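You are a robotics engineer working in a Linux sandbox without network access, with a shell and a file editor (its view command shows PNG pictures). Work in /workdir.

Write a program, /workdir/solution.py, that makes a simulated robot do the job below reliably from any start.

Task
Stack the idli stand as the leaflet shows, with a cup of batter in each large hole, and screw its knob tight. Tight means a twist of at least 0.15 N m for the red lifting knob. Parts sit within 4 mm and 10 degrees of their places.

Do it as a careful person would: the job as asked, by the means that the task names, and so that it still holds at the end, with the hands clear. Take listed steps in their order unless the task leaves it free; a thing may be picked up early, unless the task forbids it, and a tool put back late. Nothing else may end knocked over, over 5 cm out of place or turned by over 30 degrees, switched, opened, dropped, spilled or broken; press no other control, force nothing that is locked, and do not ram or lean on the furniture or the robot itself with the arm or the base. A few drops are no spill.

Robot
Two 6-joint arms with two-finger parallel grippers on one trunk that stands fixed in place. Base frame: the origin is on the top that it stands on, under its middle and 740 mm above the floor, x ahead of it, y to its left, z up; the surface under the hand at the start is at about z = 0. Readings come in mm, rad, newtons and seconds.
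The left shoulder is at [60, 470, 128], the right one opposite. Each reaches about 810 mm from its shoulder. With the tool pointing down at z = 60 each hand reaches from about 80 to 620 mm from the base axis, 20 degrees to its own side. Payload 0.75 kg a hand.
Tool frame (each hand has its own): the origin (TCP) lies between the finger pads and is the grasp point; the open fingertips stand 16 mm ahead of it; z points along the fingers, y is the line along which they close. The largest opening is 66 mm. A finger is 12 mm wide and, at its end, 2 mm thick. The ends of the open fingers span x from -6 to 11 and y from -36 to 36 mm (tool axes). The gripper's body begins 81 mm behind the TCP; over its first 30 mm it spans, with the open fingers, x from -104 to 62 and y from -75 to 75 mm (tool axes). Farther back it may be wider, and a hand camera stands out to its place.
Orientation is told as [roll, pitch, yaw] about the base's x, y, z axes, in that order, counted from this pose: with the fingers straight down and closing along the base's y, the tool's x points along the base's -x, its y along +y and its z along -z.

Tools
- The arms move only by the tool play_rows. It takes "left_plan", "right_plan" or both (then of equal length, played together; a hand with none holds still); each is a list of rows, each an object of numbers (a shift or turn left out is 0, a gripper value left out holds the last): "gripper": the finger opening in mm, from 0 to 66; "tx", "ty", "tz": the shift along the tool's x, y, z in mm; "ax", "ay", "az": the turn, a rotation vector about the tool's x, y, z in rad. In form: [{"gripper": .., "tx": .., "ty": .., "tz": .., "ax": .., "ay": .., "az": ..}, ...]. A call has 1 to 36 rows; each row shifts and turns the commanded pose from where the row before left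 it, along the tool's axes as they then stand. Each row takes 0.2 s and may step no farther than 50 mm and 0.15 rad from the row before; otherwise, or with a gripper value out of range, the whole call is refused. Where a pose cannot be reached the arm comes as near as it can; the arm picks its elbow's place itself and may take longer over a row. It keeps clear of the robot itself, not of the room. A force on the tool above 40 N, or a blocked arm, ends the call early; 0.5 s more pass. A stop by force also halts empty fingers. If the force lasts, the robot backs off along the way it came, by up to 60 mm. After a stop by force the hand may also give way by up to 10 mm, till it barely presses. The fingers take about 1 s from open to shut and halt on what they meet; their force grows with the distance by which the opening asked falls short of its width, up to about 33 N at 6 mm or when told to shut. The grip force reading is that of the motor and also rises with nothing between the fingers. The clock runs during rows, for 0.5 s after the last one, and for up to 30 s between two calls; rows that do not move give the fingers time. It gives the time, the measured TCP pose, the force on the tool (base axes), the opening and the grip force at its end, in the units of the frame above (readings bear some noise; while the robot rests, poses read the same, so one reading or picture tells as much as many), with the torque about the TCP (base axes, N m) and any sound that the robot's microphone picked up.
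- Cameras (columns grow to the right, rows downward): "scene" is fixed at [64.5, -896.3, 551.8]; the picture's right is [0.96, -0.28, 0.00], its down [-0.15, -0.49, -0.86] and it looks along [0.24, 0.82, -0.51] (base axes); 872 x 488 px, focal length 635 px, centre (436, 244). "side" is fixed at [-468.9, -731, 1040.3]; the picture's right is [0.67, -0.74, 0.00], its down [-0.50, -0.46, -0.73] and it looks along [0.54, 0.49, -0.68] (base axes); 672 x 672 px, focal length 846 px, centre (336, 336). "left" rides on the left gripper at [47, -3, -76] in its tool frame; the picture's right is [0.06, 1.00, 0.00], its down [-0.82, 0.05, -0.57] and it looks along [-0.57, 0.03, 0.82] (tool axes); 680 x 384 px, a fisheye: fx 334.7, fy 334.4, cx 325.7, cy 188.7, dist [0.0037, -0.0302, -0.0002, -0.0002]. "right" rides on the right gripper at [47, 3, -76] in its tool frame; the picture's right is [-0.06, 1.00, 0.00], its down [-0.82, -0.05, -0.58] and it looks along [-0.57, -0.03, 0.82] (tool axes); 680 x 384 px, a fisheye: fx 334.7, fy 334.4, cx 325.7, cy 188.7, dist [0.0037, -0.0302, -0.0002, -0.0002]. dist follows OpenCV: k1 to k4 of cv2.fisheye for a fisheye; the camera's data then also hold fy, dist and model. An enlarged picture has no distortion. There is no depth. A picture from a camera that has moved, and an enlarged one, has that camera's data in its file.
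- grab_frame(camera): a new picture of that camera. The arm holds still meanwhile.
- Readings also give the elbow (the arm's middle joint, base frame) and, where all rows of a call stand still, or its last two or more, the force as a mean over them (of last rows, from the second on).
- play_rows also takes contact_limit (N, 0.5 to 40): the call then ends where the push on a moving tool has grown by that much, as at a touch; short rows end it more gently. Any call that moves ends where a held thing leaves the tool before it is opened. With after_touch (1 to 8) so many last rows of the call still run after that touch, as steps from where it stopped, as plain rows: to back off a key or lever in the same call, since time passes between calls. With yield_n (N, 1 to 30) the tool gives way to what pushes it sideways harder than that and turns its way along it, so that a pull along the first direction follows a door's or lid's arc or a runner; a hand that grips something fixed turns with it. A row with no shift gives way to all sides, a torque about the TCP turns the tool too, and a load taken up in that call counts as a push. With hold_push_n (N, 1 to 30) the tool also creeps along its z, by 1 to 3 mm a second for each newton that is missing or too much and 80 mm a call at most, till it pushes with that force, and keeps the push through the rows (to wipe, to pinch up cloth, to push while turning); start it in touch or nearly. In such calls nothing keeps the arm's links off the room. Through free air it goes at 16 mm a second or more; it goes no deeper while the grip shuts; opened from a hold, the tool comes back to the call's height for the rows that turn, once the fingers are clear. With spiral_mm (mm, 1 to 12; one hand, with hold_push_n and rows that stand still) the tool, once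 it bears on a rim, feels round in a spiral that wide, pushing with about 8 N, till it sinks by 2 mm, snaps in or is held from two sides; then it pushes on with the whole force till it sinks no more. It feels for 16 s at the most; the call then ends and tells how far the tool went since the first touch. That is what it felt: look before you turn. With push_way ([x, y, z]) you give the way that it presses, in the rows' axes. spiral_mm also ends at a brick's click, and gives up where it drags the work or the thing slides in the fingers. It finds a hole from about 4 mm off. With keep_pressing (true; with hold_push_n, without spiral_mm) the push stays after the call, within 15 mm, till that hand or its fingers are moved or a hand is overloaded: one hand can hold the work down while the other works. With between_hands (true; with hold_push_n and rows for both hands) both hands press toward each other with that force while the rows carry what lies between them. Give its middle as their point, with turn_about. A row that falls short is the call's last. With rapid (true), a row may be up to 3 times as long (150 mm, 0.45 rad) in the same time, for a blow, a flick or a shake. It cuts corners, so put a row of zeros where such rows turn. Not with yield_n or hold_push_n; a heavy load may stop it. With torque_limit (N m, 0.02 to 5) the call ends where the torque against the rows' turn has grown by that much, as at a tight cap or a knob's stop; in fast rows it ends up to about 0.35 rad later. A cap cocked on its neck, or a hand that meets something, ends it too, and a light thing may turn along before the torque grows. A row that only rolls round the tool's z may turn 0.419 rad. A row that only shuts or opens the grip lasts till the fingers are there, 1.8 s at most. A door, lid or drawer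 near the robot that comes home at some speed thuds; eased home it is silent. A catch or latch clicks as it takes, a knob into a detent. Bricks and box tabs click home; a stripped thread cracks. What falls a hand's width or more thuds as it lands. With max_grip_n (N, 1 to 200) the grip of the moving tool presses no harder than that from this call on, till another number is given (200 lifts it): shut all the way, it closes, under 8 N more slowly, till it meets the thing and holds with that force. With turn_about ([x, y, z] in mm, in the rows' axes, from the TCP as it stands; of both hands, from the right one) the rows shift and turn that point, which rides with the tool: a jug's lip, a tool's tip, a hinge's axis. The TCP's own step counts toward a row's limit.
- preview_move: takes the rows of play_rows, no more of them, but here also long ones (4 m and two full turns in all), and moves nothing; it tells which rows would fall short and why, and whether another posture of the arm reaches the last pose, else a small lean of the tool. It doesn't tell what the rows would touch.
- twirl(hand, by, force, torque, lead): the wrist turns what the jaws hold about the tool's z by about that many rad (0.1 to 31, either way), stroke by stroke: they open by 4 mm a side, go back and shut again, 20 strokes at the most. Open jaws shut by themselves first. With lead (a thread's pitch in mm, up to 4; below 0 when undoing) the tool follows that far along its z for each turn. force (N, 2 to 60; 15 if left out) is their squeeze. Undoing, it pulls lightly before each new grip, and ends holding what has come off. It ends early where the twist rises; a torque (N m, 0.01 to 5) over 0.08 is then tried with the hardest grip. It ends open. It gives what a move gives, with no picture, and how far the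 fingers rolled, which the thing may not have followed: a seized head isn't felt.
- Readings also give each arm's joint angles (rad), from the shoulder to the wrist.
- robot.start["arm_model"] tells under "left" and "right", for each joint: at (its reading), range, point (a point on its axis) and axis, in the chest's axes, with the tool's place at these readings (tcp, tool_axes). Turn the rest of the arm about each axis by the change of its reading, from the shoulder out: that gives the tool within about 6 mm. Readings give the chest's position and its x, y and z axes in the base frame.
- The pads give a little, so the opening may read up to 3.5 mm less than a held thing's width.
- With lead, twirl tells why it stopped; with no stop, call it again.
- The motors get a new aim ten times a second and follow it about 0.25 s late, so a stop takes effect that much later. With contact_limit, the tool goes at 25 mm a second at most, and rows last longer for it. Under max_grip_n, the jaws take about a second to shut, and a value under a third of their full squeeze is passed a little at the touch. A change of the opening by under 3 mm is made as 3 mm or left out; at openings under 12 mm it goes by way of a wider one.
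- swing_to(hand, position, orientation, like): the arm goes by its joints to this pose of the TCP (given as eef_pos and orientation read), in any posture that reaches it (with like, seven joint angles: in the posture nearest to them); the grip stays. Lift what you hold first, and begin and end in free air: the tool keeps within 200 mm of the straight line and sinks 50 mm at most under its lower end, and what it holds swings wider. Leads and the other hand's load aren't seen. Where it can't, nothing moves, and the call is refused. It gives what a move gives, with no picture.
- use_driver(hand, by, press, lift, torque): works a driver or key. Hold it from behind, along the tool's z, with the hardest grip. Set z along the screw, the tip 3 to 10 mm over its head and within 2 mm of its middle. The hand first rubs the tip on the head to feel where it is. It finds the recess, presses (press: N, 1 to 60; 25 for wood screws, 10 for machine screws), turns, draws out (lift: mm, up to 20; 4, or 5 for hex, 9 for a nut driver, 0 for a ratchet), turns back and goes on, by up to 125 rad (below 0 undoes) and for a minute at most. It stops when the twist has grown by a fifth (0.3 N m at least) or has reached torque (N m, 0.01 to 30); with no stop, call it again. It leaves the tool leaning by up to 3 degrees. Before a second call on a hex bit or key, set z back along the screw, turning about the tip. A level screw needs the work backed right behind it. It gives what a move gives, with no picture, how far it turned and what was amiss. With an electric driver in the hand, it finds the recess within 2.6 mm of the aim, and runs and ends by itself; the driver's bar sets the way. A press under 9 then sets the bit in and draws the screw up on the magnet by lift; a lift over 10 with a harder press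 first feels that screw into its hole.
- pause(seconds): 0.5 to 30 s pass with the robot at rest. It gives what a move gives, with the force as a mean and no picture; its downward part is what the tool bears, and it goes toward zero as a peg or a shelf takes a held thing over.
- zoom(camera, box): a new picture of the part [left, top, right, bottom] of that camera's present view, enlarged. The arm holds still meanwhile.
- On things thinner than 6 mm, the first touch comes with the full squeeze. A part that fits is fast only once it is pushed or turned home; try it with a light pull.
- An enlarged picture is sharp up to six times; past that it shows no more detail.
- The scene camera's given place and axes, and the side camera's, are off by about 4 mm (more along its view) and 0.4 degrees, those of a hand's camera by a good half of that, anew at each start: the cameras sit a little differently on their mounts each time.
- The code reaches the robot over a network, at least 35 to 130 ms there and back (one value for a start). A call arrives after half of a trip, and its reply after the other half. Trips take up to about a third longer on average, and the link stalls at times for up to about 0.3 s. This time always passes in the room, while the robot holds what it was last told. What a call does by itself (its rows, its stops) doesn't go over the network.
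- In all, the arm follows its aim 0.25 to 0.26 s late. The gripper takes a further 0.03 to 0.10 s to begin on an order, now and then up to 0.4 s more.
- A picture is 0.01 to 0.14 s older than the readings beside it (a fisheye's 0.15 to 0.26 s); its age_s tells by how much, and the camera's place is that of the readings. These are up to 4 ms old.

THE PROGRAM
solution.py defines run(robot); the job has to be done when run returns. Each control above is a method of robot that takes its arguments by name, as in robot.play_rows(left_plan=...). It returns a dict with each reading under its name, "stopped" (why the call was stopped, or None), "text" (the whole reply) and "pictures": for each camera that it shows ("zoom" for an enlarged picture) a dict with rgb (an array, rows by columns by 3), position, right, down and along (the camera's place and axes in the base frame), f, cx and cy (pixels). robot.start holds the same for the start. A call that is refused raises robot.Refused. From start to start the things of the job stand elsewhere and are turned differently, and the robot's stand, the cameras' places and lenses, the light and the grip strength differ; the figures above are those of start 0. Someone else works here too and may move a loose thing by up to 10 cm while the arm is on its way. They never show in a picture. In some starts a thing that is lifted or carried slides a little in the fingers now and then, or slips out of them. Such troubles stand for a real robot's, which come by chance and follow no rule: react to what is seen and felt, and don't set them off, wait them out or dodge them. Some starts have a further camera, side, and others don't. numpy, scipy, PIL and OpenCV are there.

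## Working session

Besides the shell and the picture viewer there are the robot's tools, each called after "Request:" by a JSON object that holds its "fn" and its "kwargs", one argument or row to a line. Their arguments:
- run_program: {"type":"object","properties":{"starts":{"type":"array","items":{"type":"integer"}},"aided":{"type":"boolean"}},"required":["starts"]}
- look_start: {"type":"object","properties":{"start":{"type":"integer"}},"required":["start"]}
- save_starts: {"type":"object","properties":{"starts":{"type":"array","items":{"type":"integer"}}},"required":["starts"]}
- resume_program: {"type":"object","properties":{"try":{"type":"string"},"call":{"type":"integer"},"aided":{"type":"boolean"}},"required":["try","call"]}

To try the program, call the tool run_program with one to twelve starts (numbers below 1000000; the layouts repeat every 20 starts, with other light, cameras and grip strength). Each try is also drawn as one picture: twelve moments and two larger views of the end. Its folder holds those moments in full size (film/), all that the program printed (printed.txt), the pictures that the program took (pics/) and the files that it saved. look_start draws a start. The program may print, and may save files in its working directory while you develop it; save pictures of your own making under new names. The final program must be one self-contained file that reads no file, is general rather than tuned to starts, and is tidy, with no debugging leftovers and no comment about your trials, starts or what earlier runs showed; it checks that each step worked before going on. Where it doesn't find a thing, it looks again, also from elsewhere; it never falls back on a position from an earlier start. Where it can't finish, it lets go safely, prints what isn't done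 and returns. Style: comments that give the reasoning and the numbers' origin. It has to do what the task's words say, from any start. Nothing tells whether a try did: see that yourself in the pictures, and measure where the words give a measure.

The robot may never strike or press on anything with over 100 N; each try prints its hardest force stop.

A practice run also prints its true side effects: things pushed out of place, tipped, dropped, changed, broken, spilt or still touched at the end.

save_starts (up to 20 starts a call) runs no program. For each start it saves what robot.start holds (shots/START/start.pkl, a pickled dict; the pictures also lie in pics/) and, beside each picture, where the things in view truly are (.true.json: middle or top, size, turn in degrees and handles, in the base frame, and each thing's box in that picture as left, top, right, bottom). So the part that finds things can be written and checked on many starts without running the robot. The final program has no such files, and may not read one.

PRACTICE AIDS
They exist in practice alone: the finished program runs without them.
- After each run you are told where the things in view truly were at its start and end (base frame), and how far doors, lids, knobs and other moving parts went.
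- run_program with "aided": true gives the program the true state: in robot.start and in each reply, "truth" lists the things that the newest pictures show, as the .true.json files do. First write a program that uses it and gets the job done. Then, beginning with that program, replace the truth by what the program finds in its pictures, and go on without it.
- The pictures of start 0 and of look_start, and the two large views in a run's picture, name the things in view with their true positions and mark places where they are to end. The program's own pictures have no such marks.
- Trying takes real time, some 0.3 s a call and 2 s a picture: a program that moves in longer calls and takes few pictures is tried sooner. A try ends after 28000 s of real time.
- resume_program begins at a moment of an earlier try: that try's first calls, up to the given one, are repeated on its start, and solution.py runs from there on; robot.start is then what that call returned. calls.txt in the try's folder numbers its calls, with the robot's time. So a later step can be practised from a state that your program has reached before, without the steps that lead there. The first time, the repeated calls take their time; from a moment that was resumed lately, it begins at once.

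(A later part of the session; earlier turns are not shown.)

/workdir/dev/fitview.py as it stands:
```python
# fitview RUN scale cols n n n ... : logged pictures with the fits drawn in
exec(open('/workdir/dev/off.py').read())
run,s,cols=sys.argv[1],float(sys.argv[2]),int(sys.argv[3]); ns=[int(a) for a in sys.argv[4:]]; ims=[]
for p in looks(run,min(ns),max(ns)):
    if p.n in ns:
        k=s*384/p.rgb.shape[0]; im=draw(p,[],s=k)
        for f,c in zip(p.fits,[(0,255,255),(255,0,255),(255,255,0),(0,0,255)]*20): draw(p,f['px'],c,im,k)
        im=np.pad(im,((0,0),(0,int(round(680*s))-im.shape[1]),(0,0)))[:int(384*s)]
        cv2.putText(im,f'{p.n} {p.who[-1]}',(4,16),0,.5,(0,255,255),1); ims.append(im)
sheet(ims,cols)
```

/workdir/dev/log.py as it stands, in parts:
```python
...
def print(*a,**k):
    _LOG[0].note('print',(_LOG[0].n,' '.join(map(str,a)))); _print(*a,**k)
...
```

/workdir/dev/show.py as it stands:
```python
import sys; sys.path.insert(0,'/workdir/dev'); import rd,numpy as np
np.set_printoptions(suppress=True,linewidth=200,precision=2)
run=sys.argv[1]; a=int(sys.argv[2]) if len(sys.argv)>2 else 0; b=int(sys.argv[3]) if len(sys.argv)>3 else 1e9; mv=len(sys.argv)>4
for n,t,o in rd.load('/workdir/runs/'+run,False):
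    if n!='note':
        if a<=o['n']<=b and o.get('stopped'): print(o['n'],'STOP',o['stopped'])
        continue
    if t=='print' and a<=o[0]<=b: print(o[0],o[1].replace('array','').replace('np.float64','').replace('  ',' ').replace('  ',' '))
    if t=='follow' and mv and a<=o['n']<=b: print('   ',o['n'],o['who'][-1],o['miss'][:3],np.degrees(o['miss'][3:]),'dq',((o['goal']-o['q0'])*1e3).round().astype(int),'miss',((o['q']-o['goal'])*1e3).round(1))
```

```bash
cd /workdir && for r in 1 4; do echo == $r; python3 dev/show.py 015_start$r 180 560 | cut -c1-150; done
```

```text
== 1
182 search cup [238.04 290.85 76.242] [([233.89109984, 290.18176947, 34.  ])]
182 Setback at cup 4 of tier 1: the cup is not in its place
184 CUP [36.06 36.06] -24.0 150.0
186 cup seen ((0.93), (0.93), ([ 1.6, 0.1, -0. ]))
188 reached [ 0.093 -0.264 -0.591]
190 gap 57.3 14.0 [ 0.161 -0.626 -0.889]
195 held 0 57.3 ((0.79), (0.61), ([ 0.3, 1.1, 0.2, -0. , -0. , 0. ]))
195 stand ((0.59), (0.11), ([-0.197, -1.027, 0.007]))
197 down [1.228 0.073 4.277]
201 stand ((0.61), (0.17), ([-0.487, -0.679, -0.002]))
201 seated ((0.75), (0.75), ([ 0.4, 1.2, -0.5, -0. , 0. , 0. ]), np.True_)
204 THREAD spacer -168.0
206 spacer seen ((0.93), (0.93), ([ 0.2, -0.9, -0. ]))
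208 reached [0.809 0.835 0.534]
210 gap 18.7 18.8 [ 1.253 0.673 -0.776]
214 held 0 18.7 ((0.9), (0.66), ([-0.5, 0.9, -1.5, 0.3, -0.2, -0. ]))
215 post ((0.79), (0.79), ([ 1.064, 0.51 , -0.01 ]))
217 over [ 0.545 -0.093 0.193] -155.864
218 stage 184.0 [-0.45 0.283 -2.156]
219 stage 172.0 [-0.223 0.501 2.983]
220 stage 91.0 [-0.211 0.991 2.279]
224 stand ((0.7), (0.42), ([-1.006, -0.006, -0.015]))
224 seated ((0.93), (0.54), ([ 1.2, -0.2, -2.5, 0.8, -0.8, 0. ]), np.False_)
226 stand ((0.74), (0.41), ([0.227, 0.069, 0.003]))
226 seated ((0.74), (0.41), ([ 0.5, 0.1, -2.6, 0.1, -0.3, 0. ]), np.True_)
226 THREAD plate -168.0
229 plate seen ((0.92), (0.58), ([-0.1, -1.3, 0.4]))
231 reached [-0.752 -1.066 -0.329]
233 gap 18.3 24.0 [-0.944 -1.918 -1.108]
237 held 0 18.3 ((0.77), (0.25), ([-0.2, -0.4, -0. , 0.5, 0.8, -0.1]))
238 post ((0.71), (0.71), ([ 0.681, -0.387, -0.005]))
240 over [ 0.273 -0.416 0.182] -168.453
241 stage 160.0 [-0.336 0.142 1.161]
242 stage 148.0 [0.55 1.529 1.719]
243 stage 78.0 [0.066 1.706 2.048]
247 seated ((0.8), (0.68), ([-0.2, 0.4, 0.1, -1.1, -0.2, -0.1]), True)
249 CUP [-36.06 -36.06] -29.0 18.0
251 cup seen ((0.95), (0.95), ([ 1.5, -0.6, -0. ]))
254 reached [-0.232 0.999 -0.674]
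256 gap 57.3 13.5 [-0.69 0.877 -0.865]
260 held 0 56.6 ((0.7), (0.52), ([ 0.7, 0.8, -0.8, -0. , -0. , -0. ]))
260 stand ((0.75), (0.27), ([-0.191, 0.469, -0.001]))
263 down [-0.371 -0.601 1.643]
267 stand ((0.51), (0.21), ([-0.887, -0.035, 0.006]))
267 seated ((0.72), (0.72), ([-0.3, 0.2, -3.5, 0. , 0. , -0. ]), np.True_)
267 CUP [-36.06 36.06] -29.0 -162.0
270 cup seen ((0.77), (0.77), ([ 2.7, -1.5, -0. ]))
273 reached [-1.349 -0.806 0.236]
275 gap 55.8 14.5 [-2.561 -1.791 -0.54 ]
281 held 0 55.8 ((0.91), (0.66), ([ 0.6, 0.5, -0.4, 0. , -0. , 0. ]))
281 stand ((0.72), (0.19), ([-0.355, 1.978, -0.014]))
283 down [ 0.033 0.853 -0.823]
287 stand ((0.65), (0.24), ([ 0.681, -0.825, -0.013]))
287 seated ((0.96), (0.96), ([ 0.1, -0.6, -2. , 0. , -0. , -0. ]), np.True_)
287 CUP [ 36.06 -36.06] -29.0 66.0
290 cup seen ((0.99), (0.99), ([ 1.5, -1.3, -0. ]))
292 reached [-1.137 0.024 0.287]
294 gap 56.2 14.4 [-0.93 0.038 -0.493]
298 held 0 56.2 ((0.64), (0.48), ([ 0.8, -1.4, 2.3, -0. , -0. , 0. ]))
298 held 4 56.2 ((0.89), (0.67), ([ 0.4, -2.3, 0.1, -0. , 0. , 0. ]))
298 stand ((0.7), (0.15), ([-1.705, -0.925, 0.027]))
300 down [ 0.47 -0.32 0.735]
304 stand ((0.7), (0.19), ([ 0.674, -0.343, 0.046]))
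304 seated ((0.77), (0.77), ([ 0.8, -0.5, -0.4, -0. , 0. , -0. ]), np.True_)
304 CUP [36.06 36.06] -29.0 150.0
306 cup seen ((0.92), (0.92), ([ 2., -1., -0.]))
308 reached [ 0.625 -1.417 1.712]
310 gap 56.6 12.8 [ 0.168 -1.626 0.731]
315 held 0 56.6 ((0.81), (0.6), ([ 1. , 0.9, -0.2, -0. , -0. , 0. ]))
315 stand ((0.67), (0.12), ([ 1.159, -0.216, 0.007]))
318 down [ 0.902 -0.172 1.562]
322 stand ((0.8), (0.24), ([-0.712, 0.511, -0.019]))
322 seated ((0.86), (0.86), ([ 0.1, -0.1, -0.6, 0. , 0. , -0. ]), np.True_)
324 THREAD spacer 174.0
326 spacer seen ((0.93), (0.93), ([ 0. , -1.1, -0. ]))
328 reached [ 1.799 0.833 -0.455]
330 gap 19.1 18.5 [ 2.181 0.305 -1.63 ]
334 held 0 19.1 ((0.99), (0.73), ([-0.3, 1.8, -2. , -0.2, -0.1, 0. ]))
335 post ((0.75), (0.75), ([ 0.761, -0.831, -0.005]))
341 over [-1.294 -0.685 -1.737] 174.223
342 stage 184.0 [ 1.03 -0.063 0.188]
343 stage 172.0 [ 0.787 0.818 -0.035]
344 stage 110.0 [0.032 1.109 0.359]
348 stand ((0.7), (0.37), ([-0.795, -0.102, 0.008]))
348 seated ((0.92), (0.52), ([ 1.3, 0.1, -2.9, 0.8, -0.3, -0. ]), np.False_)
350 stand ((0.75), (0.4), ([ 0.413, 0.364, -0.013]))
350 seated ((0.96), (0.62), ([ 0.7, 1.3, -2.7, 0.7, 0.3, 0. ]), np.False_)
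352 stand ((0.7), (0.39), ([-0.869, -0.508, 0.01 ]))
352 seated ((0.86), (0.52), ([ 0.1, 0.6, -3. , 0.2, 0.5, 0. ]), np.True_)
352 THREAD plate 168.0
354 plate seen ((0.98), (0.66), ([-0.5, -1.2, -0.1]))
356 reached [ 0.82 -1.319 0.502]
358 gap 18.7 24.2 [ 0.39 -2.394 0.448]
362 held 0 18.7 ((0.87), (0.28), ([-0. , -1.5, -0.4, -0.4, -0.3, 0.1]))
363 post ((0.65), (0.65), ([ 1.355, -0.038, 0.011]))
365 over [-0.544 -0.302 0.251] 166.898
366 stage 160.0 [-0.38 0.711 1.318]
367 stage 148.0 [0.55 1.55 0.478]
368 stage 113.0 [0.105 1.72 2.157]
372 seated ((0.75), (0.53), ([-0.4, 0.2, -1.3, 0.1, -0.5, -0.1]), True)
373 CUP [-36.06 -36.06] -29.0 150.0
375 cup seen ((0.47), (0.47), ([ 1.2, -0.3, -0. ]))
429 search cup [449.994 373.055 34.007] [([451.24809762, 372.1805495 , 34.  ])]
429 Setback at cup 1 of tier 3: the cup was no longer where it had been seen
431 CUP [-36.06 -36.06] -29.0 150.0
434 cup seen ((0.69), (0.69), ([ 0.6, -0.5, -0. ]))
436 reached [ 1.207 -0.527 -0.502]
438 gap 57.3 12.9 [ 1.323 -0.81 -1.404]
443 held 0 57.3 ((0.61), (0.48), ([ 0.9, 1. , 1.5, 0. , -0. , 0. ]))
443 held 4 57.3 ((0.59), (0.47), ([ 0.9, 1. , 1.4, 0. , -0. , -0. ]))
443 held 8 57.3 ((0.43), (0.34), ([ 3.1, -0.4, -6.6, 0. , 0. , -0. ]))
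443 stand ((0.84), (0.29), ([-0.281, 0.718, -0.003]))
445 down [1.036 0.231 2.215]
449 stand ((0.6), (0.24), ([-0.532, 0.937, 0.009]))
449 seated ((0.54), (0.54), ([ 1.1, 0.1, -0.3, 0. , -0. , -0. ]), np.True_)
451 stand ((0.73), (0.33), ([ 0.279, -0.542, 0.004]))
451 seated ((0.67), (0.67), ([ 0.8, -1.9, -3.7, 0. , 0. , -0. ]), np.True_)
453 stand ((0.61), (0.24), ([-0.489, 1.016, -0.01 ]))
453 seated ((0.88), (0.88), ([ 2.8, -1.8, -7.6, -0. , 0. , -0. ]), np.True_)
455 stand ((0.64), (0.4), ([ 1.439, -1.216, 0.003]))
455 seated ((0.75), (0.75), ([-1. , 0.2, -3.5, 0. , -0. , -0. ]), np.True_)
455 CUP [-36.06 36.06] -24.0 48.0
457 cup seen ((0.94), (0.94), ([ 1.6, 0.5, -0. ]))
460 reached [ 0.573 -0.876 0.454]
462 gap 57.3 13.8 [ 0.739 -0.469 0.091]
467 held 0 57.3 ((0.67), (0.52), ([-0.3, -0.1, 2. , 0. , -0. , 0. ]))
467 stand ((0.59), (0.19), ([-1.157, -0.373, -0.017]))
469 down [ 0.624 -0.075 2.249]
473 stand ((0.6), (0.24), ([0.923, 0.655, 0.006]))
473 seated ((0.84), (0.84), ([ 0.1, -0.9, -2.6, 0. , 0. , -0. ]), np.True_)
473 CUP [ 36.06 -36.06] -29.0 72.0
476 cup seen ((0.75), (0.75), ([ 2.8, 0.4, -0. ]))
479 reached [ 0.547 -1.078 -0.701]
481 gap 56.6 13.4 [ 1.18 -1.639 -0.615]
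485 held 0 56.6 ((0.87), (0.64), ([ 2.5, -0.8, -0.2, -0. , -0. , -0. ]))
485 stand ((0.68), (0.14), ([-1.077, -0.495, 0.004]))
487 down [0.541 0.093 1.471]
491 stand ((0.71), (0.21), ([0.915, 0.013, 0.049]))
491 seated ((0.69), (0.69), ([ 0.8, -0.4, -0.2, 0. , -0. , -0. ]), np.True_)
491 CUP [36.06 36.06] -29.0 156.0
494 cup seen ((0.5), (0.49), ([ 3.2, 0.1, -0. ]))
548 search cup [453.684 464.175 34.031] [([455.63016021, 463.82814058, 34.  ])]
548 Setback at cup 4 of tier 3: the cup was no longer where it had been seen
550 CUP [36.06 36.06] -29.0 156.0
553 cup seen ((0.59), (0.59), ([ 1.1, -0.3, -0. ]))
== 4
220 search cup [450.156 229.449 34.02 ] [([451.08121486, 228.82352651, 34.  ])]
220 Setback at cup 4 of tier 1: the cup was no longer where it had been seen
222 CUP [36.06 36.06] -24.0 156.0
224 cup seen ((0.54), (0.54), ([ 0.3, -0.6, -0. ]))
279 search cup [451.081 228.824 34. ] [([450.86976385, 228.8682215 , 34.  ])]
279 Setback at cup 4 of tier 1: the cup was no longer where it had been seen
281 CUP [36.06 36.06] -24.0 156.0
283 cup seen ((0.62), (0.62), ([ 0.3, -0.5, -0. ]))
285 reached [-0.648 0.026 0.42 ]
287 gap 57.0 15.0 [-0.747 0.067 -0.363]
292 held 0 57.0 ((0.51), (0.39), ([-0.7, -0.5, 0.5, -0. , 0. , 0. ]))
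292 held 4 57.0 ((0.46), (0.34), ([-0.2, -0.5, 0. , 0. , -0. , -0. ]))
292 held 8 57.0 ((0.43), (0.33), ([ 1.2, -0.8, -3. , 0. , 0. , -0. ]))
292 stand ((0.75), (0.14), ([ 1.061, -0.05 , 0.009]))
295 down [-1.344 0.278 3.019]
299 stand ((0.75), (0.13), ([-0.109, -0.775, -0.021]))
299 seated ((0.82), (0.82), ([-0.4, -0.6, -0.8, 0. , 0. , -0. ]), np.True_)
302 THREAD spacer 180.0
304 spacer seen ((0.93), (0.93), ([ 0.3, -1.2, -0. ]))
306 reached [-0.12 0.319 -0.195]
308 gap 18.6 18.1 [-1.642 -0.616 -1.491]
311 held 0 18.6 ((0.8), (0.59), ([-0.2, -1. , -1.9, 0.2, 0.3, -0. ]))
312 post ((0.67), (0.67), ([-0.031, -0.406, -0.052]))
316 over [-0.034 0.204 1.819] -65.573
317 stage 184.0 [ 0.078 0.647 -0.585]
318 stage 172.0 [0.512 0.674 0.421]
319 stage 91.0 [0.618 0.762 0.572]
323 stand ((0.65), (0.4), ([-0.73 , 0.375, 0.016]))
323 seated ((0.68), (0.4), ([ 0.3, 1.5, -1.6, 1.7, 1.2, -0. ]), np.True_)
323 THREAD plate 180.0
325 plate seen ((0.93), (0.62), ([ 0.3, -1.2, -0.4]))
329 reached [ 0.107 0.818 -0.787]
331 gap 18.2 32.0 [ 0.112 0.692 -1.196]
336 held 0 18.2 ((0.89), (0.32), ([-0.9, -1.2, -0.1, -0.7, -0.7, -0. ]))
337 post ((0.7), (0.7), ([ 0.74 , -0.743, -0.019]))
341 over [-0.128 0.529 0.264] -177.215
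342 stage 160.0 [ 0.079 -0.008 -0.652]
343 stage 148.0 [-0.508 -1.954 -3.264]
344 stage 78.0 [ 0.036 -1.063 -1.394]
348 seated ((0.81), (0.66), ([-0. , 1.6, -0.7, -0.8, -0.1, -0.1]), True)
350 CUP [-36.06 -36.06] -29.0 18.0
352 cup seen ((0.95), (0.95), ([ 1.2, 0.1, -0. ]))
354 reached [ 1.394 -1.575 0.299]
356 gap 57.3 15.0 [ 1.066 -1.779 -0.176]
360 held 0 57.3 ((0.74), (0.57), ([-0. , -1. , -1.4, -0. , 0. , -0. ]))
360 stand ((0.83), (0.29), ([-0.128, -0.044, 0.001]))
362 down [-0.013 0.216 1.599]
366 stand ((0.52), (0.21), ([-1.395, 0.036, 0.028]))
366 seated ((0.54), (0.54), ([ 1.4, -0.6, -0.4, -0. , -0. , 0. ]), np.True_)
369 stand ((0.76), (0.29), ([-2.361, 0.461, 0.047]))
369 seated ((0.56), (0.56), ([ 0.8, -0.9, -1. , 0. , -0. , -0. ]), np.True_)
371 stand ((0.67), (0.32), ([ 0.418, 0.648, -0.053]))
371 seated ((0.67), (0.67), ([ 3.3, -0.4, -4.4, -0. , 0. , -0. ]), np.True_)
374 stand ((0.78), (0.49), ([ 1.488, -1.16 , 0.015]))
374 seated ((0.9), (0.9), ([ 1.3, -0.2, -6.5, 0. , -0. , -0. ]), np.True_)
429 search cup [267.986 -7.852 81.899] []
429 Setback at cup 1 of tier 2: the cup is not in its place
431 CUP [-36.06 -36.06] -29.0 18.0
434 cup seen ((0.64), (0.64), ([ 1.2, -0.1, -0. ]))
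436 reached [ 3.295 -0.089 0.117]
438 gap 56.3 15.9 [ 2.958 -0.065 -0.362]
442 held 0 56.3 ((0.88), (0.68), ([ 0. , -1.5, -1.7, 0. , 0. , -0. ]))
442 stand ((0.58), (0.17), ([-0.997, 0.26 , -0. ]))
444 down [ 2.064 -2.52 13.725]
444 Setback at cup 1 of tier 2: the cup does not go into its hole
447 CUP [-36.06 -36.06] -29.0 18.0
449 held 0 56.3 ((0.71), (0.55), ([ 0.3, 0.6, 1.9, -0. , 0. , 0. ]))
449 stand ((0.51), (0.15), ([-0.156, -0.211, -0.01 ]))
452 stand ((0.57), (0.5), ([ 0.034, -0.936, 0.004]))
455 held 0 56.3 ((0.75), (0.58), ([ 0.1, 0. , 0. , -0. , 0. , -0. ]))
455 stand ((0.54), (0.17), ([-0.326, 0.966, -0.006]))
457 down [-0.331 -2.99 14.925]
457 Setback at cup 1 of tier 2: the cup does not go into its hole
460 CUP [-36.06 -36.06] -29.0 18.0
462 held 0 56.3 ((0.72), (0.55), ([ 0.1, 0.1, 0.7, -0. , 0. , -0. ]))
462 stand ((0.55), (0.16), ([-0.366, 0.751, -0.007]))
465 stand ((0.6), (0.53), ([ 0.737, 0.463, -0.006]))
468 held 0 56.3 ((0.7), (0.54), ([ 0., -0., -0., -0., 0., 0.]))
468 stand ((0.49), (0.14), ([-1.114, 0.541, -0.001]))
470 down [ 0.848 -3.291 11.567]
470 Setback at cup 1 of tier 2: the cup does not go into its hole
473 CUP [-36.06 -36.06] -29.0 18.0
475 held 0 56.0 ((0.72), (0.55), ([ 0.2, 0.2, 3.9, -0. , 0. , 0. ]))
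475 stand ((0.47), (0.14), ([-1.711, 1.056, -0.013]))
478 stand ((0.57), (0.5), ([ 0.063, 0.305, -0.002]))
481 held 0 56.0 ((0.69), (0.53), ([-0. , 0.1, -0. , 0. , 0. , -0. ]))
481 stand ((0.55), (0.17), ([-1.039, 0.296, -0.002]))
485 down [ 0.684 -2.164 14.245]
485 Setback at cup 1 of tier 2: the cup does not go into its hole
488 CUP [-36.06 -36.06] -29.0 18.0
490 held 0 56.0 ((0.73), (0.56), ([ 0.1, -0.2, 1.3, -0. , 0. , -0. ]))
490 stand ((0.55), (0.16), ([-0.884, 0.199, -0.006]))
492 down [-0.752 -1.983 13.179]
492 Setback at cup 1 of tier 2: the cup does not go into its hole
495 CUP [-36.06 -36.06] -29.0 18.0
497 held 0 55.7 ((0.69), (0.53), ([ 0.3, 0.4, 2.8, -0. , 0. , -0. ]))
497 stand ((0.6), (0.17), ([-0.044, -0.106, -0.005]))
499 down [-0.189 -0.926 15.557]
499 Setback at cup 1 of tier 2: the cup does not go into its hole
502 CUP [-36.06 -36.06] -29.0 18.0
504 held 0 55.0 ((0.68), (0.52), ([ 0.3, 0.2, 1. , -0. , 0. , -0. ]))
504 stand ((0.57), (0.16), ([-0.085, 0.045, 0. ]))
506 down [ 0.369 -0.482 16.621]
506 Setback at cup 1 of tier 2: the cup does not go into its hole
506 Not done: cup 1 of tier 2 and all that follows, as it failed 8 times.
```

```bash
cd /workdir && python3 dev/fitview.py 015_start1 1 2 375 494 443 449 && cp pics/m.png pics/m1.png && python3 dev/fitview.py 015_start4 1 2 224 292 366 369
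```

```text
(no output)
```

View /workdir/pics/m1.png

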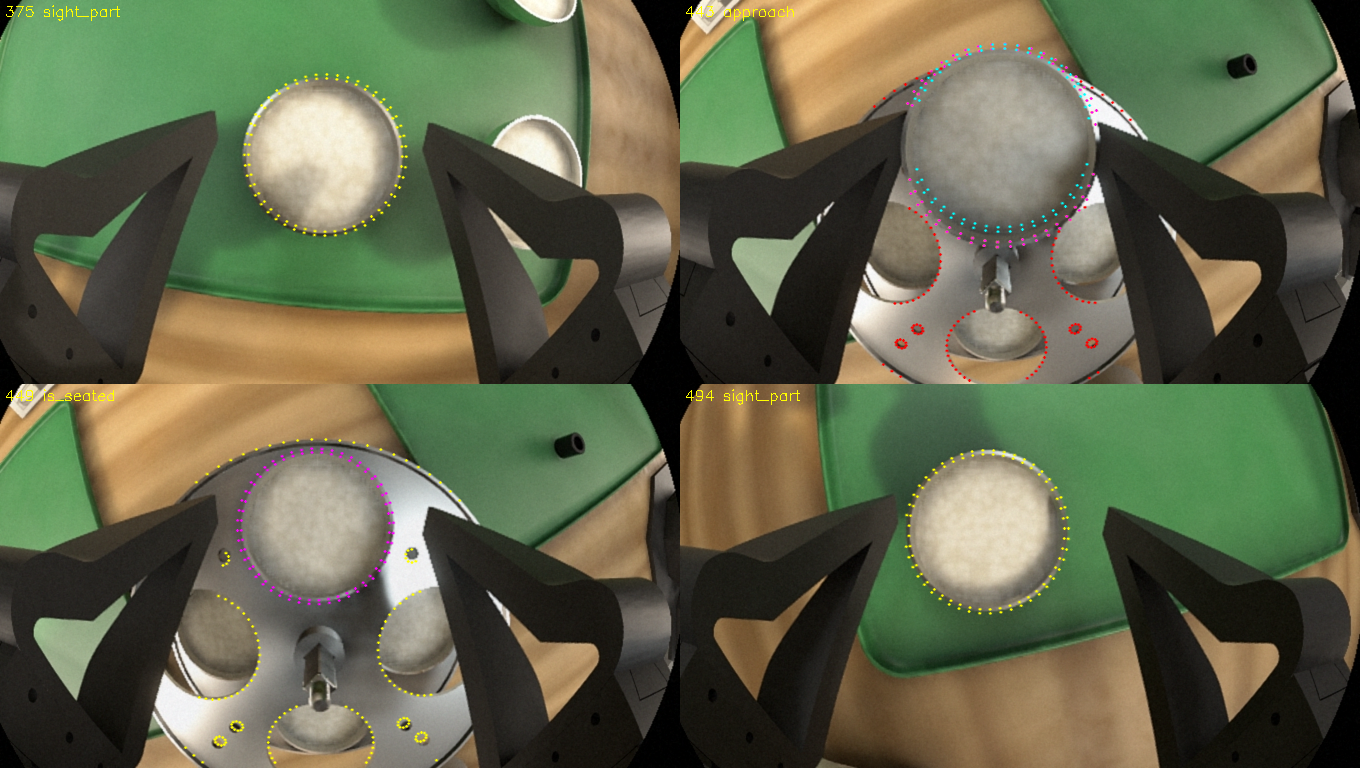

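View /workdir/pics/m.png

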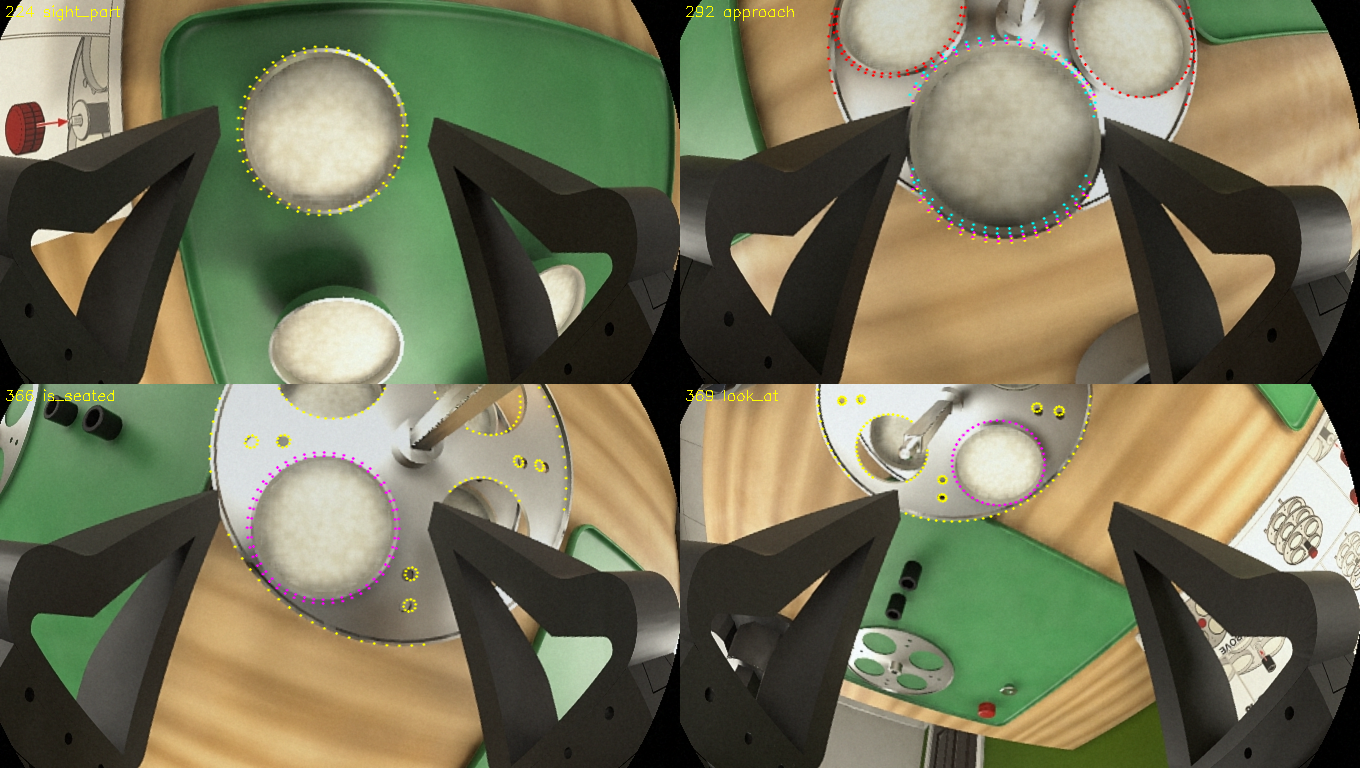

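```bash
cd /workdir && python3 dev/show.py 015_start13 236 490 | cut -c1-150 | grep -v -E "reached|gap"; cat runs/015_start13/printed.txt | tail -30
```

```text
238 seated ((0.81), (0.68), ([ 0. , 0.3, 0.6, -1.2, 0.2, 1.6]), True)
240 CUP [-36.06 -36.06] -18.0 -162.0
242 cup seen ((0.96), (0.96), ([1.1, 0.4, 0. ]))
251 held 0 57.3 ((0.92), (0.72), ([-0.5, 1.1, 0.4, 0. , -0. , -0. ]))
251 stand ((0.62), (0.19), ([-0.007, 0.24 , 0. ]))
255 down [ 1.581 3.093 -1.494]
259 stand ((0.46), (0.15), ([ 0.99 , 3.855, -0.045]))
259 seated ((0.66), (0.64), ([-1.9, 2.5, -3.8, 0. , -0. , -0. ]), np.True_)
262 stand ((0.66), (0.29), ([ 1.327, 5.15 , -0.047]))
262 seated ((0.92), (0.92), ([ 0.8, -2.6, -9.1, 0. , 0. , -0. ]), np.True_)
264 stand ((0.66), (0.38), ([-0.01 , -0.804, -0.004]))
264 seated ((0.83), (0.83), ([ 0. , -0. , -0.7, -0. , -0. , 0. ]), np.True_)
264 CUP [ 36.06 -36.06] -29.0 18.0
267 cup seen ((0.97), (0.86), ([-0.1, 0. , 0. ]))
277 held 0 55.9 ((0.6), (0.46), ([-1.9, 0.4, 2.7, -0. , 0. , -0. ]))
277 held 4 55.9 ((0.81), (0.62), ([-2.8, 0.2, 0.4, -0. , 0. , -0. ]))
277 stand ((0.6), (0.18), ([0.281, 0.74 , 0.017]))
281 down [ 0.794 3.485 -3.044]
285 stand ((0.65), (0.21), ([-0.458, -0.517, 0.051]))
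285 seated ((0.83), (0.72), ([-0.2, 0.6, -1.1, 0. , -0. , -0. ]), np.True_)
285 CUP [-36.06 36.06] -24.0 138.0
289 cup seen ((0.0), (0.0), ([0., 0., 0.]))
295 search cup [463.684 229.922 34. ] [([469.48179108, 136.77401367, 34.  ])]
295 Setback at cup 3 of tier 2: the cup was no longer where it had been seen
297 CUP [-36.06 36.06] -24.0 138.0
299 cup seen ((0.95), (0.84), ([-0.5, -0.2, 0. ]))
303 Setback at cup 3 of tier 2: the fingers do not get down to the cup
305 CUP [-36.06 36.06] -24.0 138.0
308 cup seen ((0.95), (0.92), ([-0.3, -0.2, -0. ]))
319 held 0 56.7 ((0.58), (0.44), ([-0.2, -2.1, 2.7, -0. , 0. , -0. ]))
319 held 4 56.7 ((0.84), (0.64), ([ 0.1, -2.8, 0.2, -0. , -0. , 0. ]))
319 stand ((0.8), (0.15), ([-0.341, 0.217, 0.006]))
323 down [ 1.326 -14.946 16.925]
323 Setback at cup 3 of tier 2: the cup does not go into its hole
326 CUP [-36.06 36.06] -24.0 138.0
328 held 0 56.7 ((0.78), (0.59), ([ 0., 0., 0., 0., -0., 0.]))
328 stand ((0.71), (0.12), ([ 0.565, -0.164, -0.013]))
332 down [0.252 0.237 1.432]
336 stand ((0.66), (0.17), ([-0.384, -0.228, -0.032]))
336 seated ((0.82), (0.82), ([-1.4, 0.3, -0.6, 0. , 0. , -0. ]), np.True_)
336 CUP [36.06 36.06] -29.0 60.0
339 cup seen ((0.89), (0.89), ([-0.7, -0.2, -0. ]))
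348 held 0 56.9 ((0.84), (0.66), ([-0.3, -0.6, 0.1, 0. , 0. , 0. ]))
348 stand ((0.54), (0.11), ([ 0.163, -0.04 , 0.007]))
351 stand ((0.78), (0.48), ([ 0.886, -0.076, 0.016]))
354 held 0 56.9 ((0.87), (0.68), ([ 0., 0., -0., 0., -0., 0.]))
354 stand ((0.61), (0.13), ([-0.169, 1.587, -0.028]))
358 down [ 1.544 -1.249 0.275]
362 stand ((0.63), (0.16), ([-0.297, -0.679, -0.013]))
362 seated ((0.8), (0.8), ([ 0.1, 0.3, -0.6, 0. , -0. , -0. ]), np.True_)
363 THREAD spacer -162.0
365 spacer seen ((0.88), (0.88), ([ 0.2, 0.1, -0. ]))
373 held 0 18.7 ((0.77), (0.56), ([-0.4, -0.2, -1.7, 0.3, -0.3, 0. ]))
374 post ((0.78), (0.78), ([ 0.391, -1.547, -0.035]))
376 over [0.07 0.269 0.106] -161.861
377 stage 184.0 [ 0.992 -0.133 1.148]
378 stage 172.0 [1.032 1.561 2.981]
379 stage 110.0 [0.328 2.09 2.251]
383 stand ((0.76), (0.42), ([0.311, 0.731, 0.009]))
383 seated ((0.92), (0.59), ([-0.6, -0.2, -3.5, 0.5, 0.2, 0. ]), np.True_)
385 stand ((0.79), (0.44), ([-0.052, -0.09 , 0.001]))
385 seated ((0.91), (0.56), ([-1. , -0.3, -1.9, -0.6, -1.3, 0. ]), np.True_)
385 THREAD plate 156.0
387 plate seen ((0.91), (0.65), ([-0.4, 0.2, -0.5]))
395 held 0 18.7 ((0.93), (0.34), ([ 0.3, 0.3, 0.1, -0.8, 0.4, 0. ]))
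396 post ((0.56), (0.56), ([-1.012, -0.063, 0.024]))
399 over [ 0.52 -0.022 0.402] -23.479
400 stage 160.0 [-0.139 -0.163 -1.278]
401 stage 148.0 [-0.323 -0.201 -1.026]
402 stage 113.0 [-0.133 0.048 0.28 ]
406 seated ((0.84), (0.55), ([ 0.2, -0.6, 1.5, 0.8, -0.1, -0.2]), True)
407 CUP [ 36.06 -36.06] -29.0 144.0
409 cup seen ((0.98), (0.96), ([0.6, 0.2, 0. ]))
419 held 0 57.1 ((0.89), (0.67), ([ 0.1, 0.7, 0.6, -0. , -0. , -0. ]))
419 stand ((0.77), (0.23), ([-1.074, 0.329, 0.005]))
422 down [ 1.177 -0.861 -0.317]
426 stand ((0.6), (0.23), ([-0.563, -0.198, -0.002]))
426 seated ((0.5), (0.5), ([ 0.4, 0.3, -0.1, 0. , -0. , -0. ]), np.True_)
429 stand ((0.76), (0.31), ([-0.999, 0.495, 0.028]))
429 seated ((0.75), (0.75), ([ 0.3, -2.5, -4.2, 0. , -0. , -0. ]), np.True_)
431 stand ((0.73), (0.3), ([ 0.733, -0.253, -0.011]))
431 seated ((0.88), (0.79), ([ 3.3, -2.1, -6.7, -0. , 0. , -0. ]), np.True_)
433 stand ((0.71), (0.39), ([ 0.705, -0.191, -0.009]))
433 seated ((0.65), (0.65), ([-0.1, 0.4, -2.9, 0. , 0. , -0. ]), np.True_)
433 CUP [-36.06 -36.06] -18.0 48.0
435 cup seen ((0.95), (0.84), ([ 0.2, -1.2, 0. ]))
445 held 0 57.1 ((0.49), (0.39), ([ 0.1, -1.2, 0. , -0. , -0. , 0. ]))
445 held 4 57.1 ((0.9), (0.69), ([-1.4, -1.2, 0.2, -0. , -0. , 0. ]))
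445 stand ((0.66), (0.22), ([ 0.956, 1.36 , -0.038]))
447 down [ 1.259 -1.301 1.759]
451 stand ((0.6), (0.28), ([-0.221, 0.733, -0.008]))
451 seated ((0.72), (0.72), ([ 3.2, -1.6, -3.8, 0. , 0. , -0. ]), np.True_)
453 stand ((0.63), (0.27), ([-0.546, 0.84 , 0.021]))
453 seated ((0.83), (0.83), ([ 2.7, -3.7, -1.1, 0. , 0. , -0. ]), np.True_)
455 stand ((0.58), (0.33), ([ 0.282, -1.354, -0.009]))
455 seated ((0.85), (0.85), ([ 4.8, -2.1, -4.3, 0. , 0. , -0. ]), np.True_)
457 stand ((0.87), (0.3), ([-0.633, 0.401, 0.056]))
457 seated ((0.84), (0.75), ([ 0.4, -0.2, -2.2, 0. , 0. , -0. ]), np.True_)
457 CUP [-36.06 36.06] -29.0 138.0
459 cup seen ((0.94), (0.94), ([-0.3, -1.3, 0. ]))
469 held 0 56.3 ((0.56), (0.42), ([-1.2, -3. , 1.6, -0. , 0. , -0. ]))
469 held 4 56.3 ((0.49), (0.36), ([-1.2, -3. , 1.5, -0. , 0. , -0. ]))
469 held 8 56.3 ((0.4), (0.32), ([ 2.7, -2.5, -6.3, -0. , 0. , -0. ]))
469 stand ((0.6), (0.12), ([ 0.859, -1.401, -0.017]))
473 down [ 0.716 -1.38 1.813]
477 stand ((0.64), (0.16), ([ 0.184, -0.248, 0.046]))
477 seated ((0.84), (0.84), ([-0.9, -1.8, -0.9, -0. , 0. , -0. ]), np.True_)
477 CUP [36.06 36.06] -29.0 72.0
481 cup seen ((0.81), (0.72), ([-0.4, -1. , -0. ]))
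485 Setback at cup 4 of tier 3: the fingers do not get down to the cup
487 CUP [36.06 36.06] -29.0 72.0
490 cup seen ((0.47), (0.42), ([-4.8, -1.8, 0. ]))
Setback at cup 3 of tier 2: the cup was no longer where it had been seen
Setback at cup 3 of tier 2: the fingers do not get down to the cup
Setback at cup 3 of tier 2: the cup does not go into its hole
Setback at cup 4 of tier 3: the fingers do not get down to the cup
Setback at cup 4 of tier 3: the cup was no longer where it had been seen
Setback at the washer: the washer does not slide down the post
Setback at the washer: the washer does not slide down the post
Setback at the washer: stopped in row 10 (right hand): the held thing left the tool; the commanded pose is now the measured one
Setback at the washer: the washer is not in its place
Setback at the washer: the washer was no longer where it had been seen
Setback at the washer: the washer was no longer where it had been seen
Setback at the washer: the washer was no longer where it had been seen
Setback at the washer: the washer was no longer where it had been seen
Not done: the washer and all that follows, as it failed 8 times.
```

```bash
cd /workdir && python3 dev/fitview.py 015_start13 1 2 445 451 453 455 457 477; ls runs/015_start13/film | head -30
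```

```text
00_0s.png
01_50s.png
02_90s.png
03_175s.png
04_284s.png
05_442s.png
06_626s.png
07_861s.png
08_1065s.png
09_1317s.png
10_1541s.png
11_1828s.png
```

View /workdir/pics/m.png

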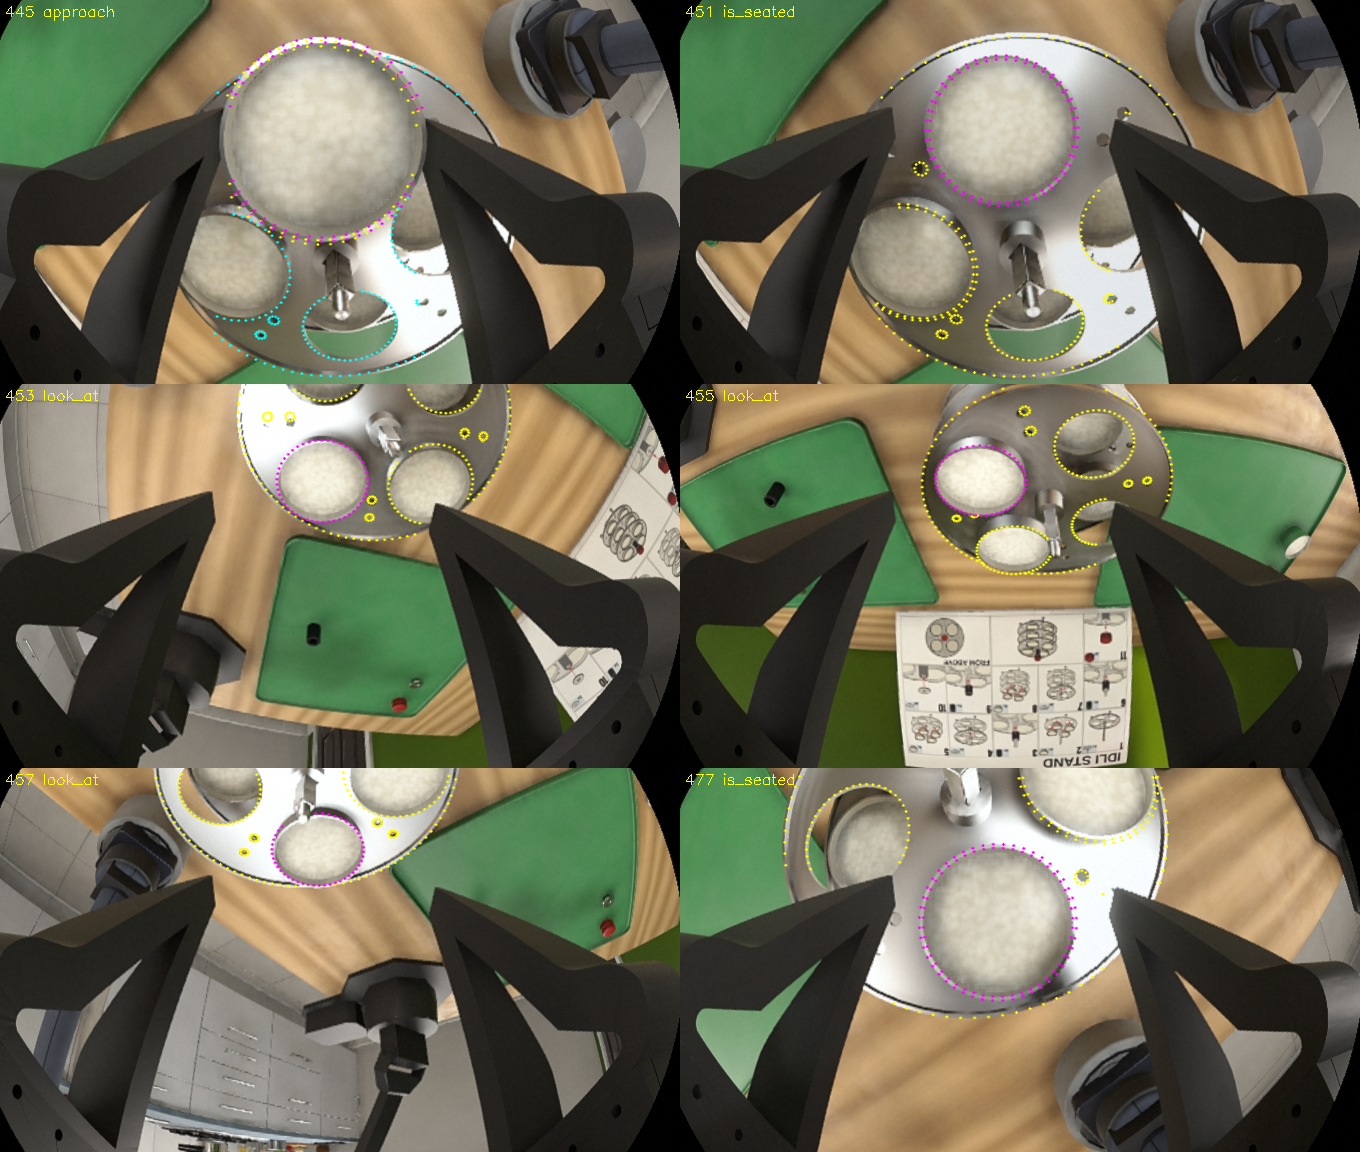

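```bash
cd /workdir && python3 dev/show.py 015_start13 490 680 | cut -c1-150 | grep -v -E "^$" | head -70
```

```text
490 cup seen ((0.47), (0.42), ([-4.8, -1.8, 0. ]))
494 search cup [452.772 412.353 34.029] [([446.71705256, 410.25172426, 34.  ])]
494 Setback at cup 4 of tier 3: the cup was no longer where it had been seen
496 CUP [36.06 36.06] -29.0 72.0
498 cup seen ((0.95), (0.95), ([ 0.2, 0.3, -0. ]))
501 reached [ 1.229 -0.538 -1.143]
503 gap 56.5 12.9 [ 0.893 -0.551 -2.036]
507 held 0 56.5 ((0.82), (0.61), ([ 1.1, -0.1, 0.1, -0. , 0. , 0. ]))
507 stand ((0.7), (0.19), ([0.79 , 0.119, 0.011]))
511 down [ 2.213 -1.248 3.823]
515 stand ((0.56), (0.15), ([-0.861, 0.699, -0.033]))
515 seated ((0.72), (0.72), ([ 1.9, -3.1, 4.2, 0. , -0. , 0. ]), np.True_)
517 stand ((0.78), (0.37), ([-0.161, -1.273, -0.04 ]))
517 seated ((0.79), (0.79), ([ 0.3, 1.5, 2.2, -0. , -0. , 0. ]), np.True_)
518 THREAD spacer 162.0
520 spacer seen ((0.88), (0.88), ([-0.1, 0.1, -0. ]))
522 reached [ 2.277 0.943 -0.099]
524 gap 19.1 18.4 [ 0.841 0.543 -0.655]
529 held 0 19.1 ((0.87), (0.65), ([ 0.8, 0.3, -2. , -0.1, -0.5, -0. ]))
530 post ((0.83), (0.83), ([ 1.309, -0.037, -0.01 ]))
533 over [-0.3 -0.282 0.263] 162.346
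534 stage 184.0 [ 0.496 -0.68 0.631]
535 stage 172.0 [1.014 1.301 2.652]
536 stage 154.0 [1.67 1.271 2.612]
540 stand ((0.64), (0.3), ([ 0.275, -0.058, 0. ]))
540 seated ((0.87), (0.67), ([ 0.8, 0.2, -1.8, 0.4, -0.5, -0. ]), np.True_)
540 THREAD washer 156.0
542 washer seen ((0.91), (0.91), ([-0.2, -0.2, -0. ]))
545 reached [-0.458 0.525 0.094]
547 gap 23.3 17.5 [-2.297 0.508 -1.682]
552 held 0 23.3 ((0.71), (0.47), ([ 0. , 0.7, -0. , 0. , -0. , -0. ]))
553 post ((0.62), (0.62), ([-0.112, 0.04 , 0.006]))
555 over [0.147 0.334 0.237] 156.168
556 stage 159.0 [1.12 1.153 7.789]
556 Setback at the washer: the washer does not slide down the post
559 THREAD washer 156.0
561 held 0 23.3 ((0.86), (0.56), ([ 0. , 0.2, -0. , 0. , -0. , -0. ]))
562 post ((0.58), (0.58), ([-0.117, -0.047, 0.002]))
568 over [ 0.082 0.443 -0.763] 156.019
569 stage 159.0 [0.046 0.126 8.97 ]
569 Setback at the washer: the washer does not slide down the post
572 THREAD washer 156.0
574 held 0 23.3 ((0.83), (0.55), ([-0., -0., -0., 0., -0., -0.]))
575 post ((0.64), (0.64), ([0.077, 0.037, 0.001]))
577 over [-0.398 -0.188 1.242] 156.045
578 STOP stopped in row 10 (right hand): the held thing left the tool; the commanded pose is now the measured one
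578 Setback at the washer: stopped in row 10 (right hand): the held thing left the tool; the commanded pose is now the measured one
583 stand ((0.67), (0.35), ([-1.111, 0.177, 0.008]))
583 seated ((0.35), (0.27), ([ 0. , -0.4, 0. , -0. , 0. , 0. ]), True)
587 stand ((0.73), (0.39), ([ 0.606, -0.508, 0. ]))
587 seated ((0.48), (0.36), ([-0.5, -1.8, 0. , -0. , 0. , 0. ]), True)
589 stand ((0.63), (0.35), ([ 0.204, -0.199, 0.009]))
589 seated ((0.33), (0.27), ([-1.3, -2.7, -0. , -0. , 0. , -0. ]), True)
592 stand ((0.74), (0.41), ([-0.776, 0.87 , -0.024]))
592 seated ((0.4), (0.33), ([ 1.4, 3. , 0. , -0. , -0. , 0. ]), True)
618 search washer [207.892 -21.47 162.136] [([ 467.27234947, -497.34474641, 6.  ])]
618 Setback at the washer: the washer is not in its place
620 THREAD washer 156.0
622 washer seen ((0.42), (0.42), ([-1. , -0.5, 0. ]))
676 search washer [ 467.272 -497.345 6. ] [([ 467.71838799, -497.05412474, 6.  ])]
676 Setback at the washer: the washer was no longer where it had been seen
678 THREAD washer 156.0
680 washer seen ((0.34), (0.34), ([-0.2, -1.1, 0. ]))
```

```bash
cd /workdir && python3 dev/fitview.py 015_start13 1 2 507 515 517 540 583 589
```

```text
(no output)
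```

View /workdir/pics/m.png

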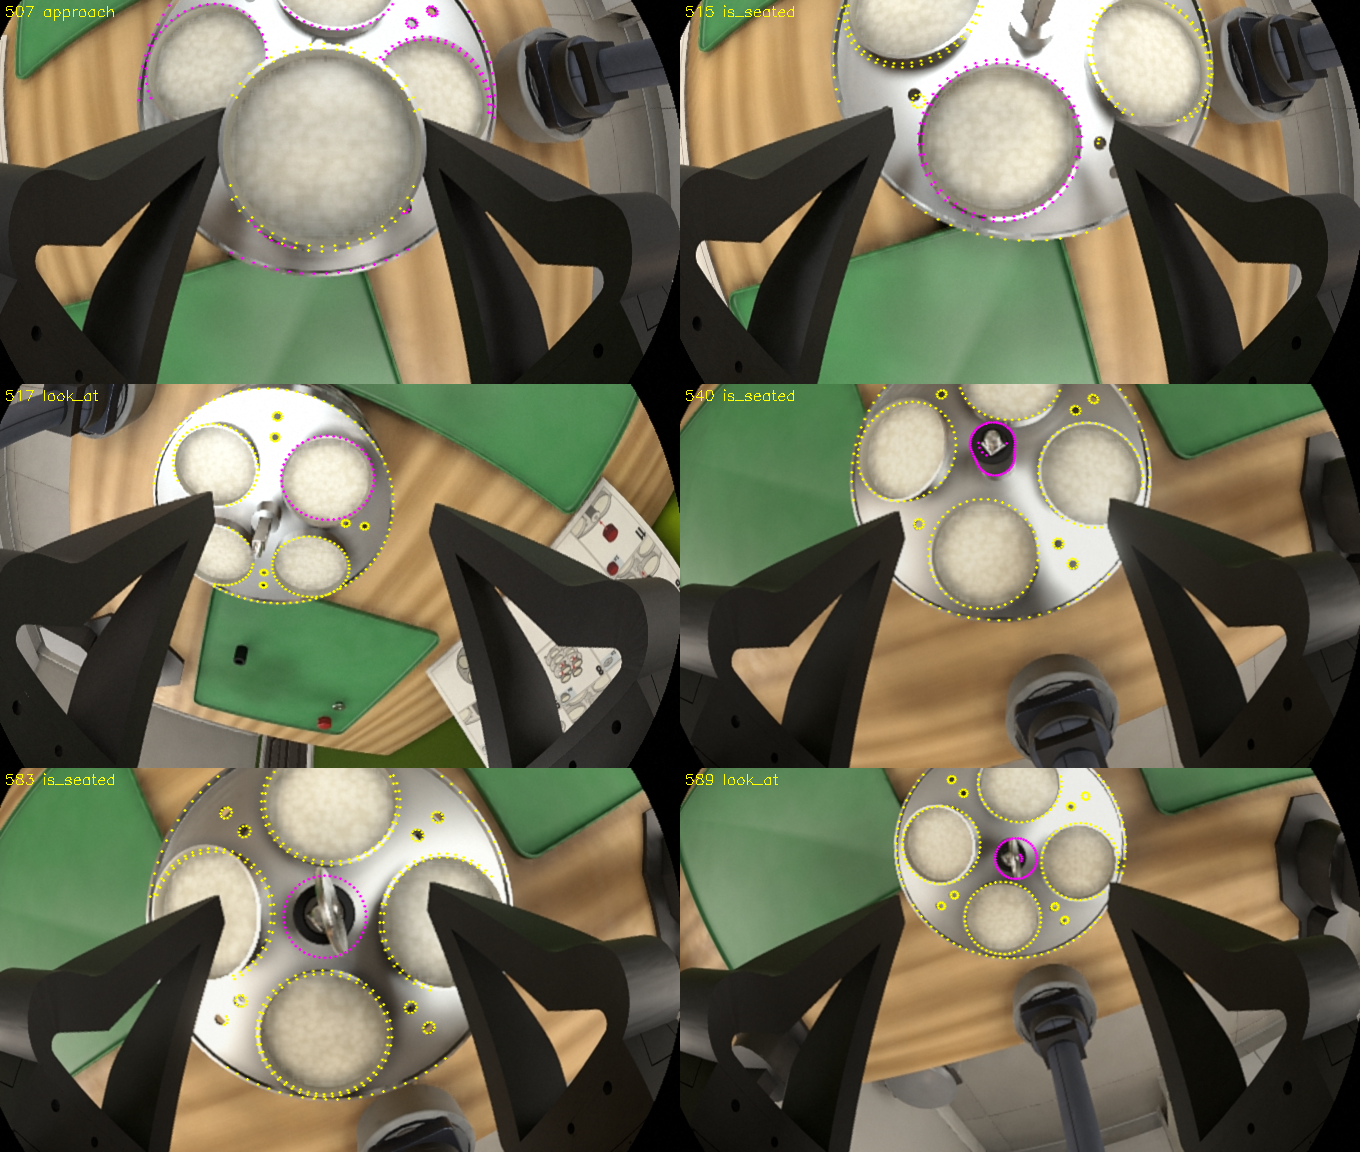

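```bash
cd /workdir && ls runs/006_start0/pics | head -50; ls pics; python3 - <<'EOF'
import cv2,numpy as np
a=cv2.imread('/workdir/runs/015_start13/film/11_1828s.png'); print(a.shape)
f=cv2.imread('/workdir/runs/015_start13/film.png'); print(f.shape)
EOF
```

```text
000_left.json
000_left.png
000_right.json
000_right.png
000_scene.json
000_scene.png
000_side.json
000_side.png
006_right.json
006_right.png
007_zoom.json
007_zoom.png
012_right.json
012_right.png
013_zoom.json
013_zoom.png
018_right.json
018_right.png
019_zoom.json
019_zoom.png
024_right.json
024_right.png
025_zoom.json
025_zoom.png
029_right.json
029_right.png
030_zoom.json
030_zoom.png
035_right.json
035_right.png
036_zoom.json
036_zoom.png
041_right.json
041_right.png
042_zoom.json
042_zoom.png
047_right.json
047_right.png
048_zoom.json
048_zoom.png
052_right.json
052_right.png
054_zoom.json
054_zoom.png
061_left.json
061_left.png
062_zoom.json
062_zoom.png
066_left.json
066_left.png
m.png
m1.png
m2.png
m3.png
scenes0.png
scenes1.png
(400, 640, 3)
(1000, 1280, 3)
```

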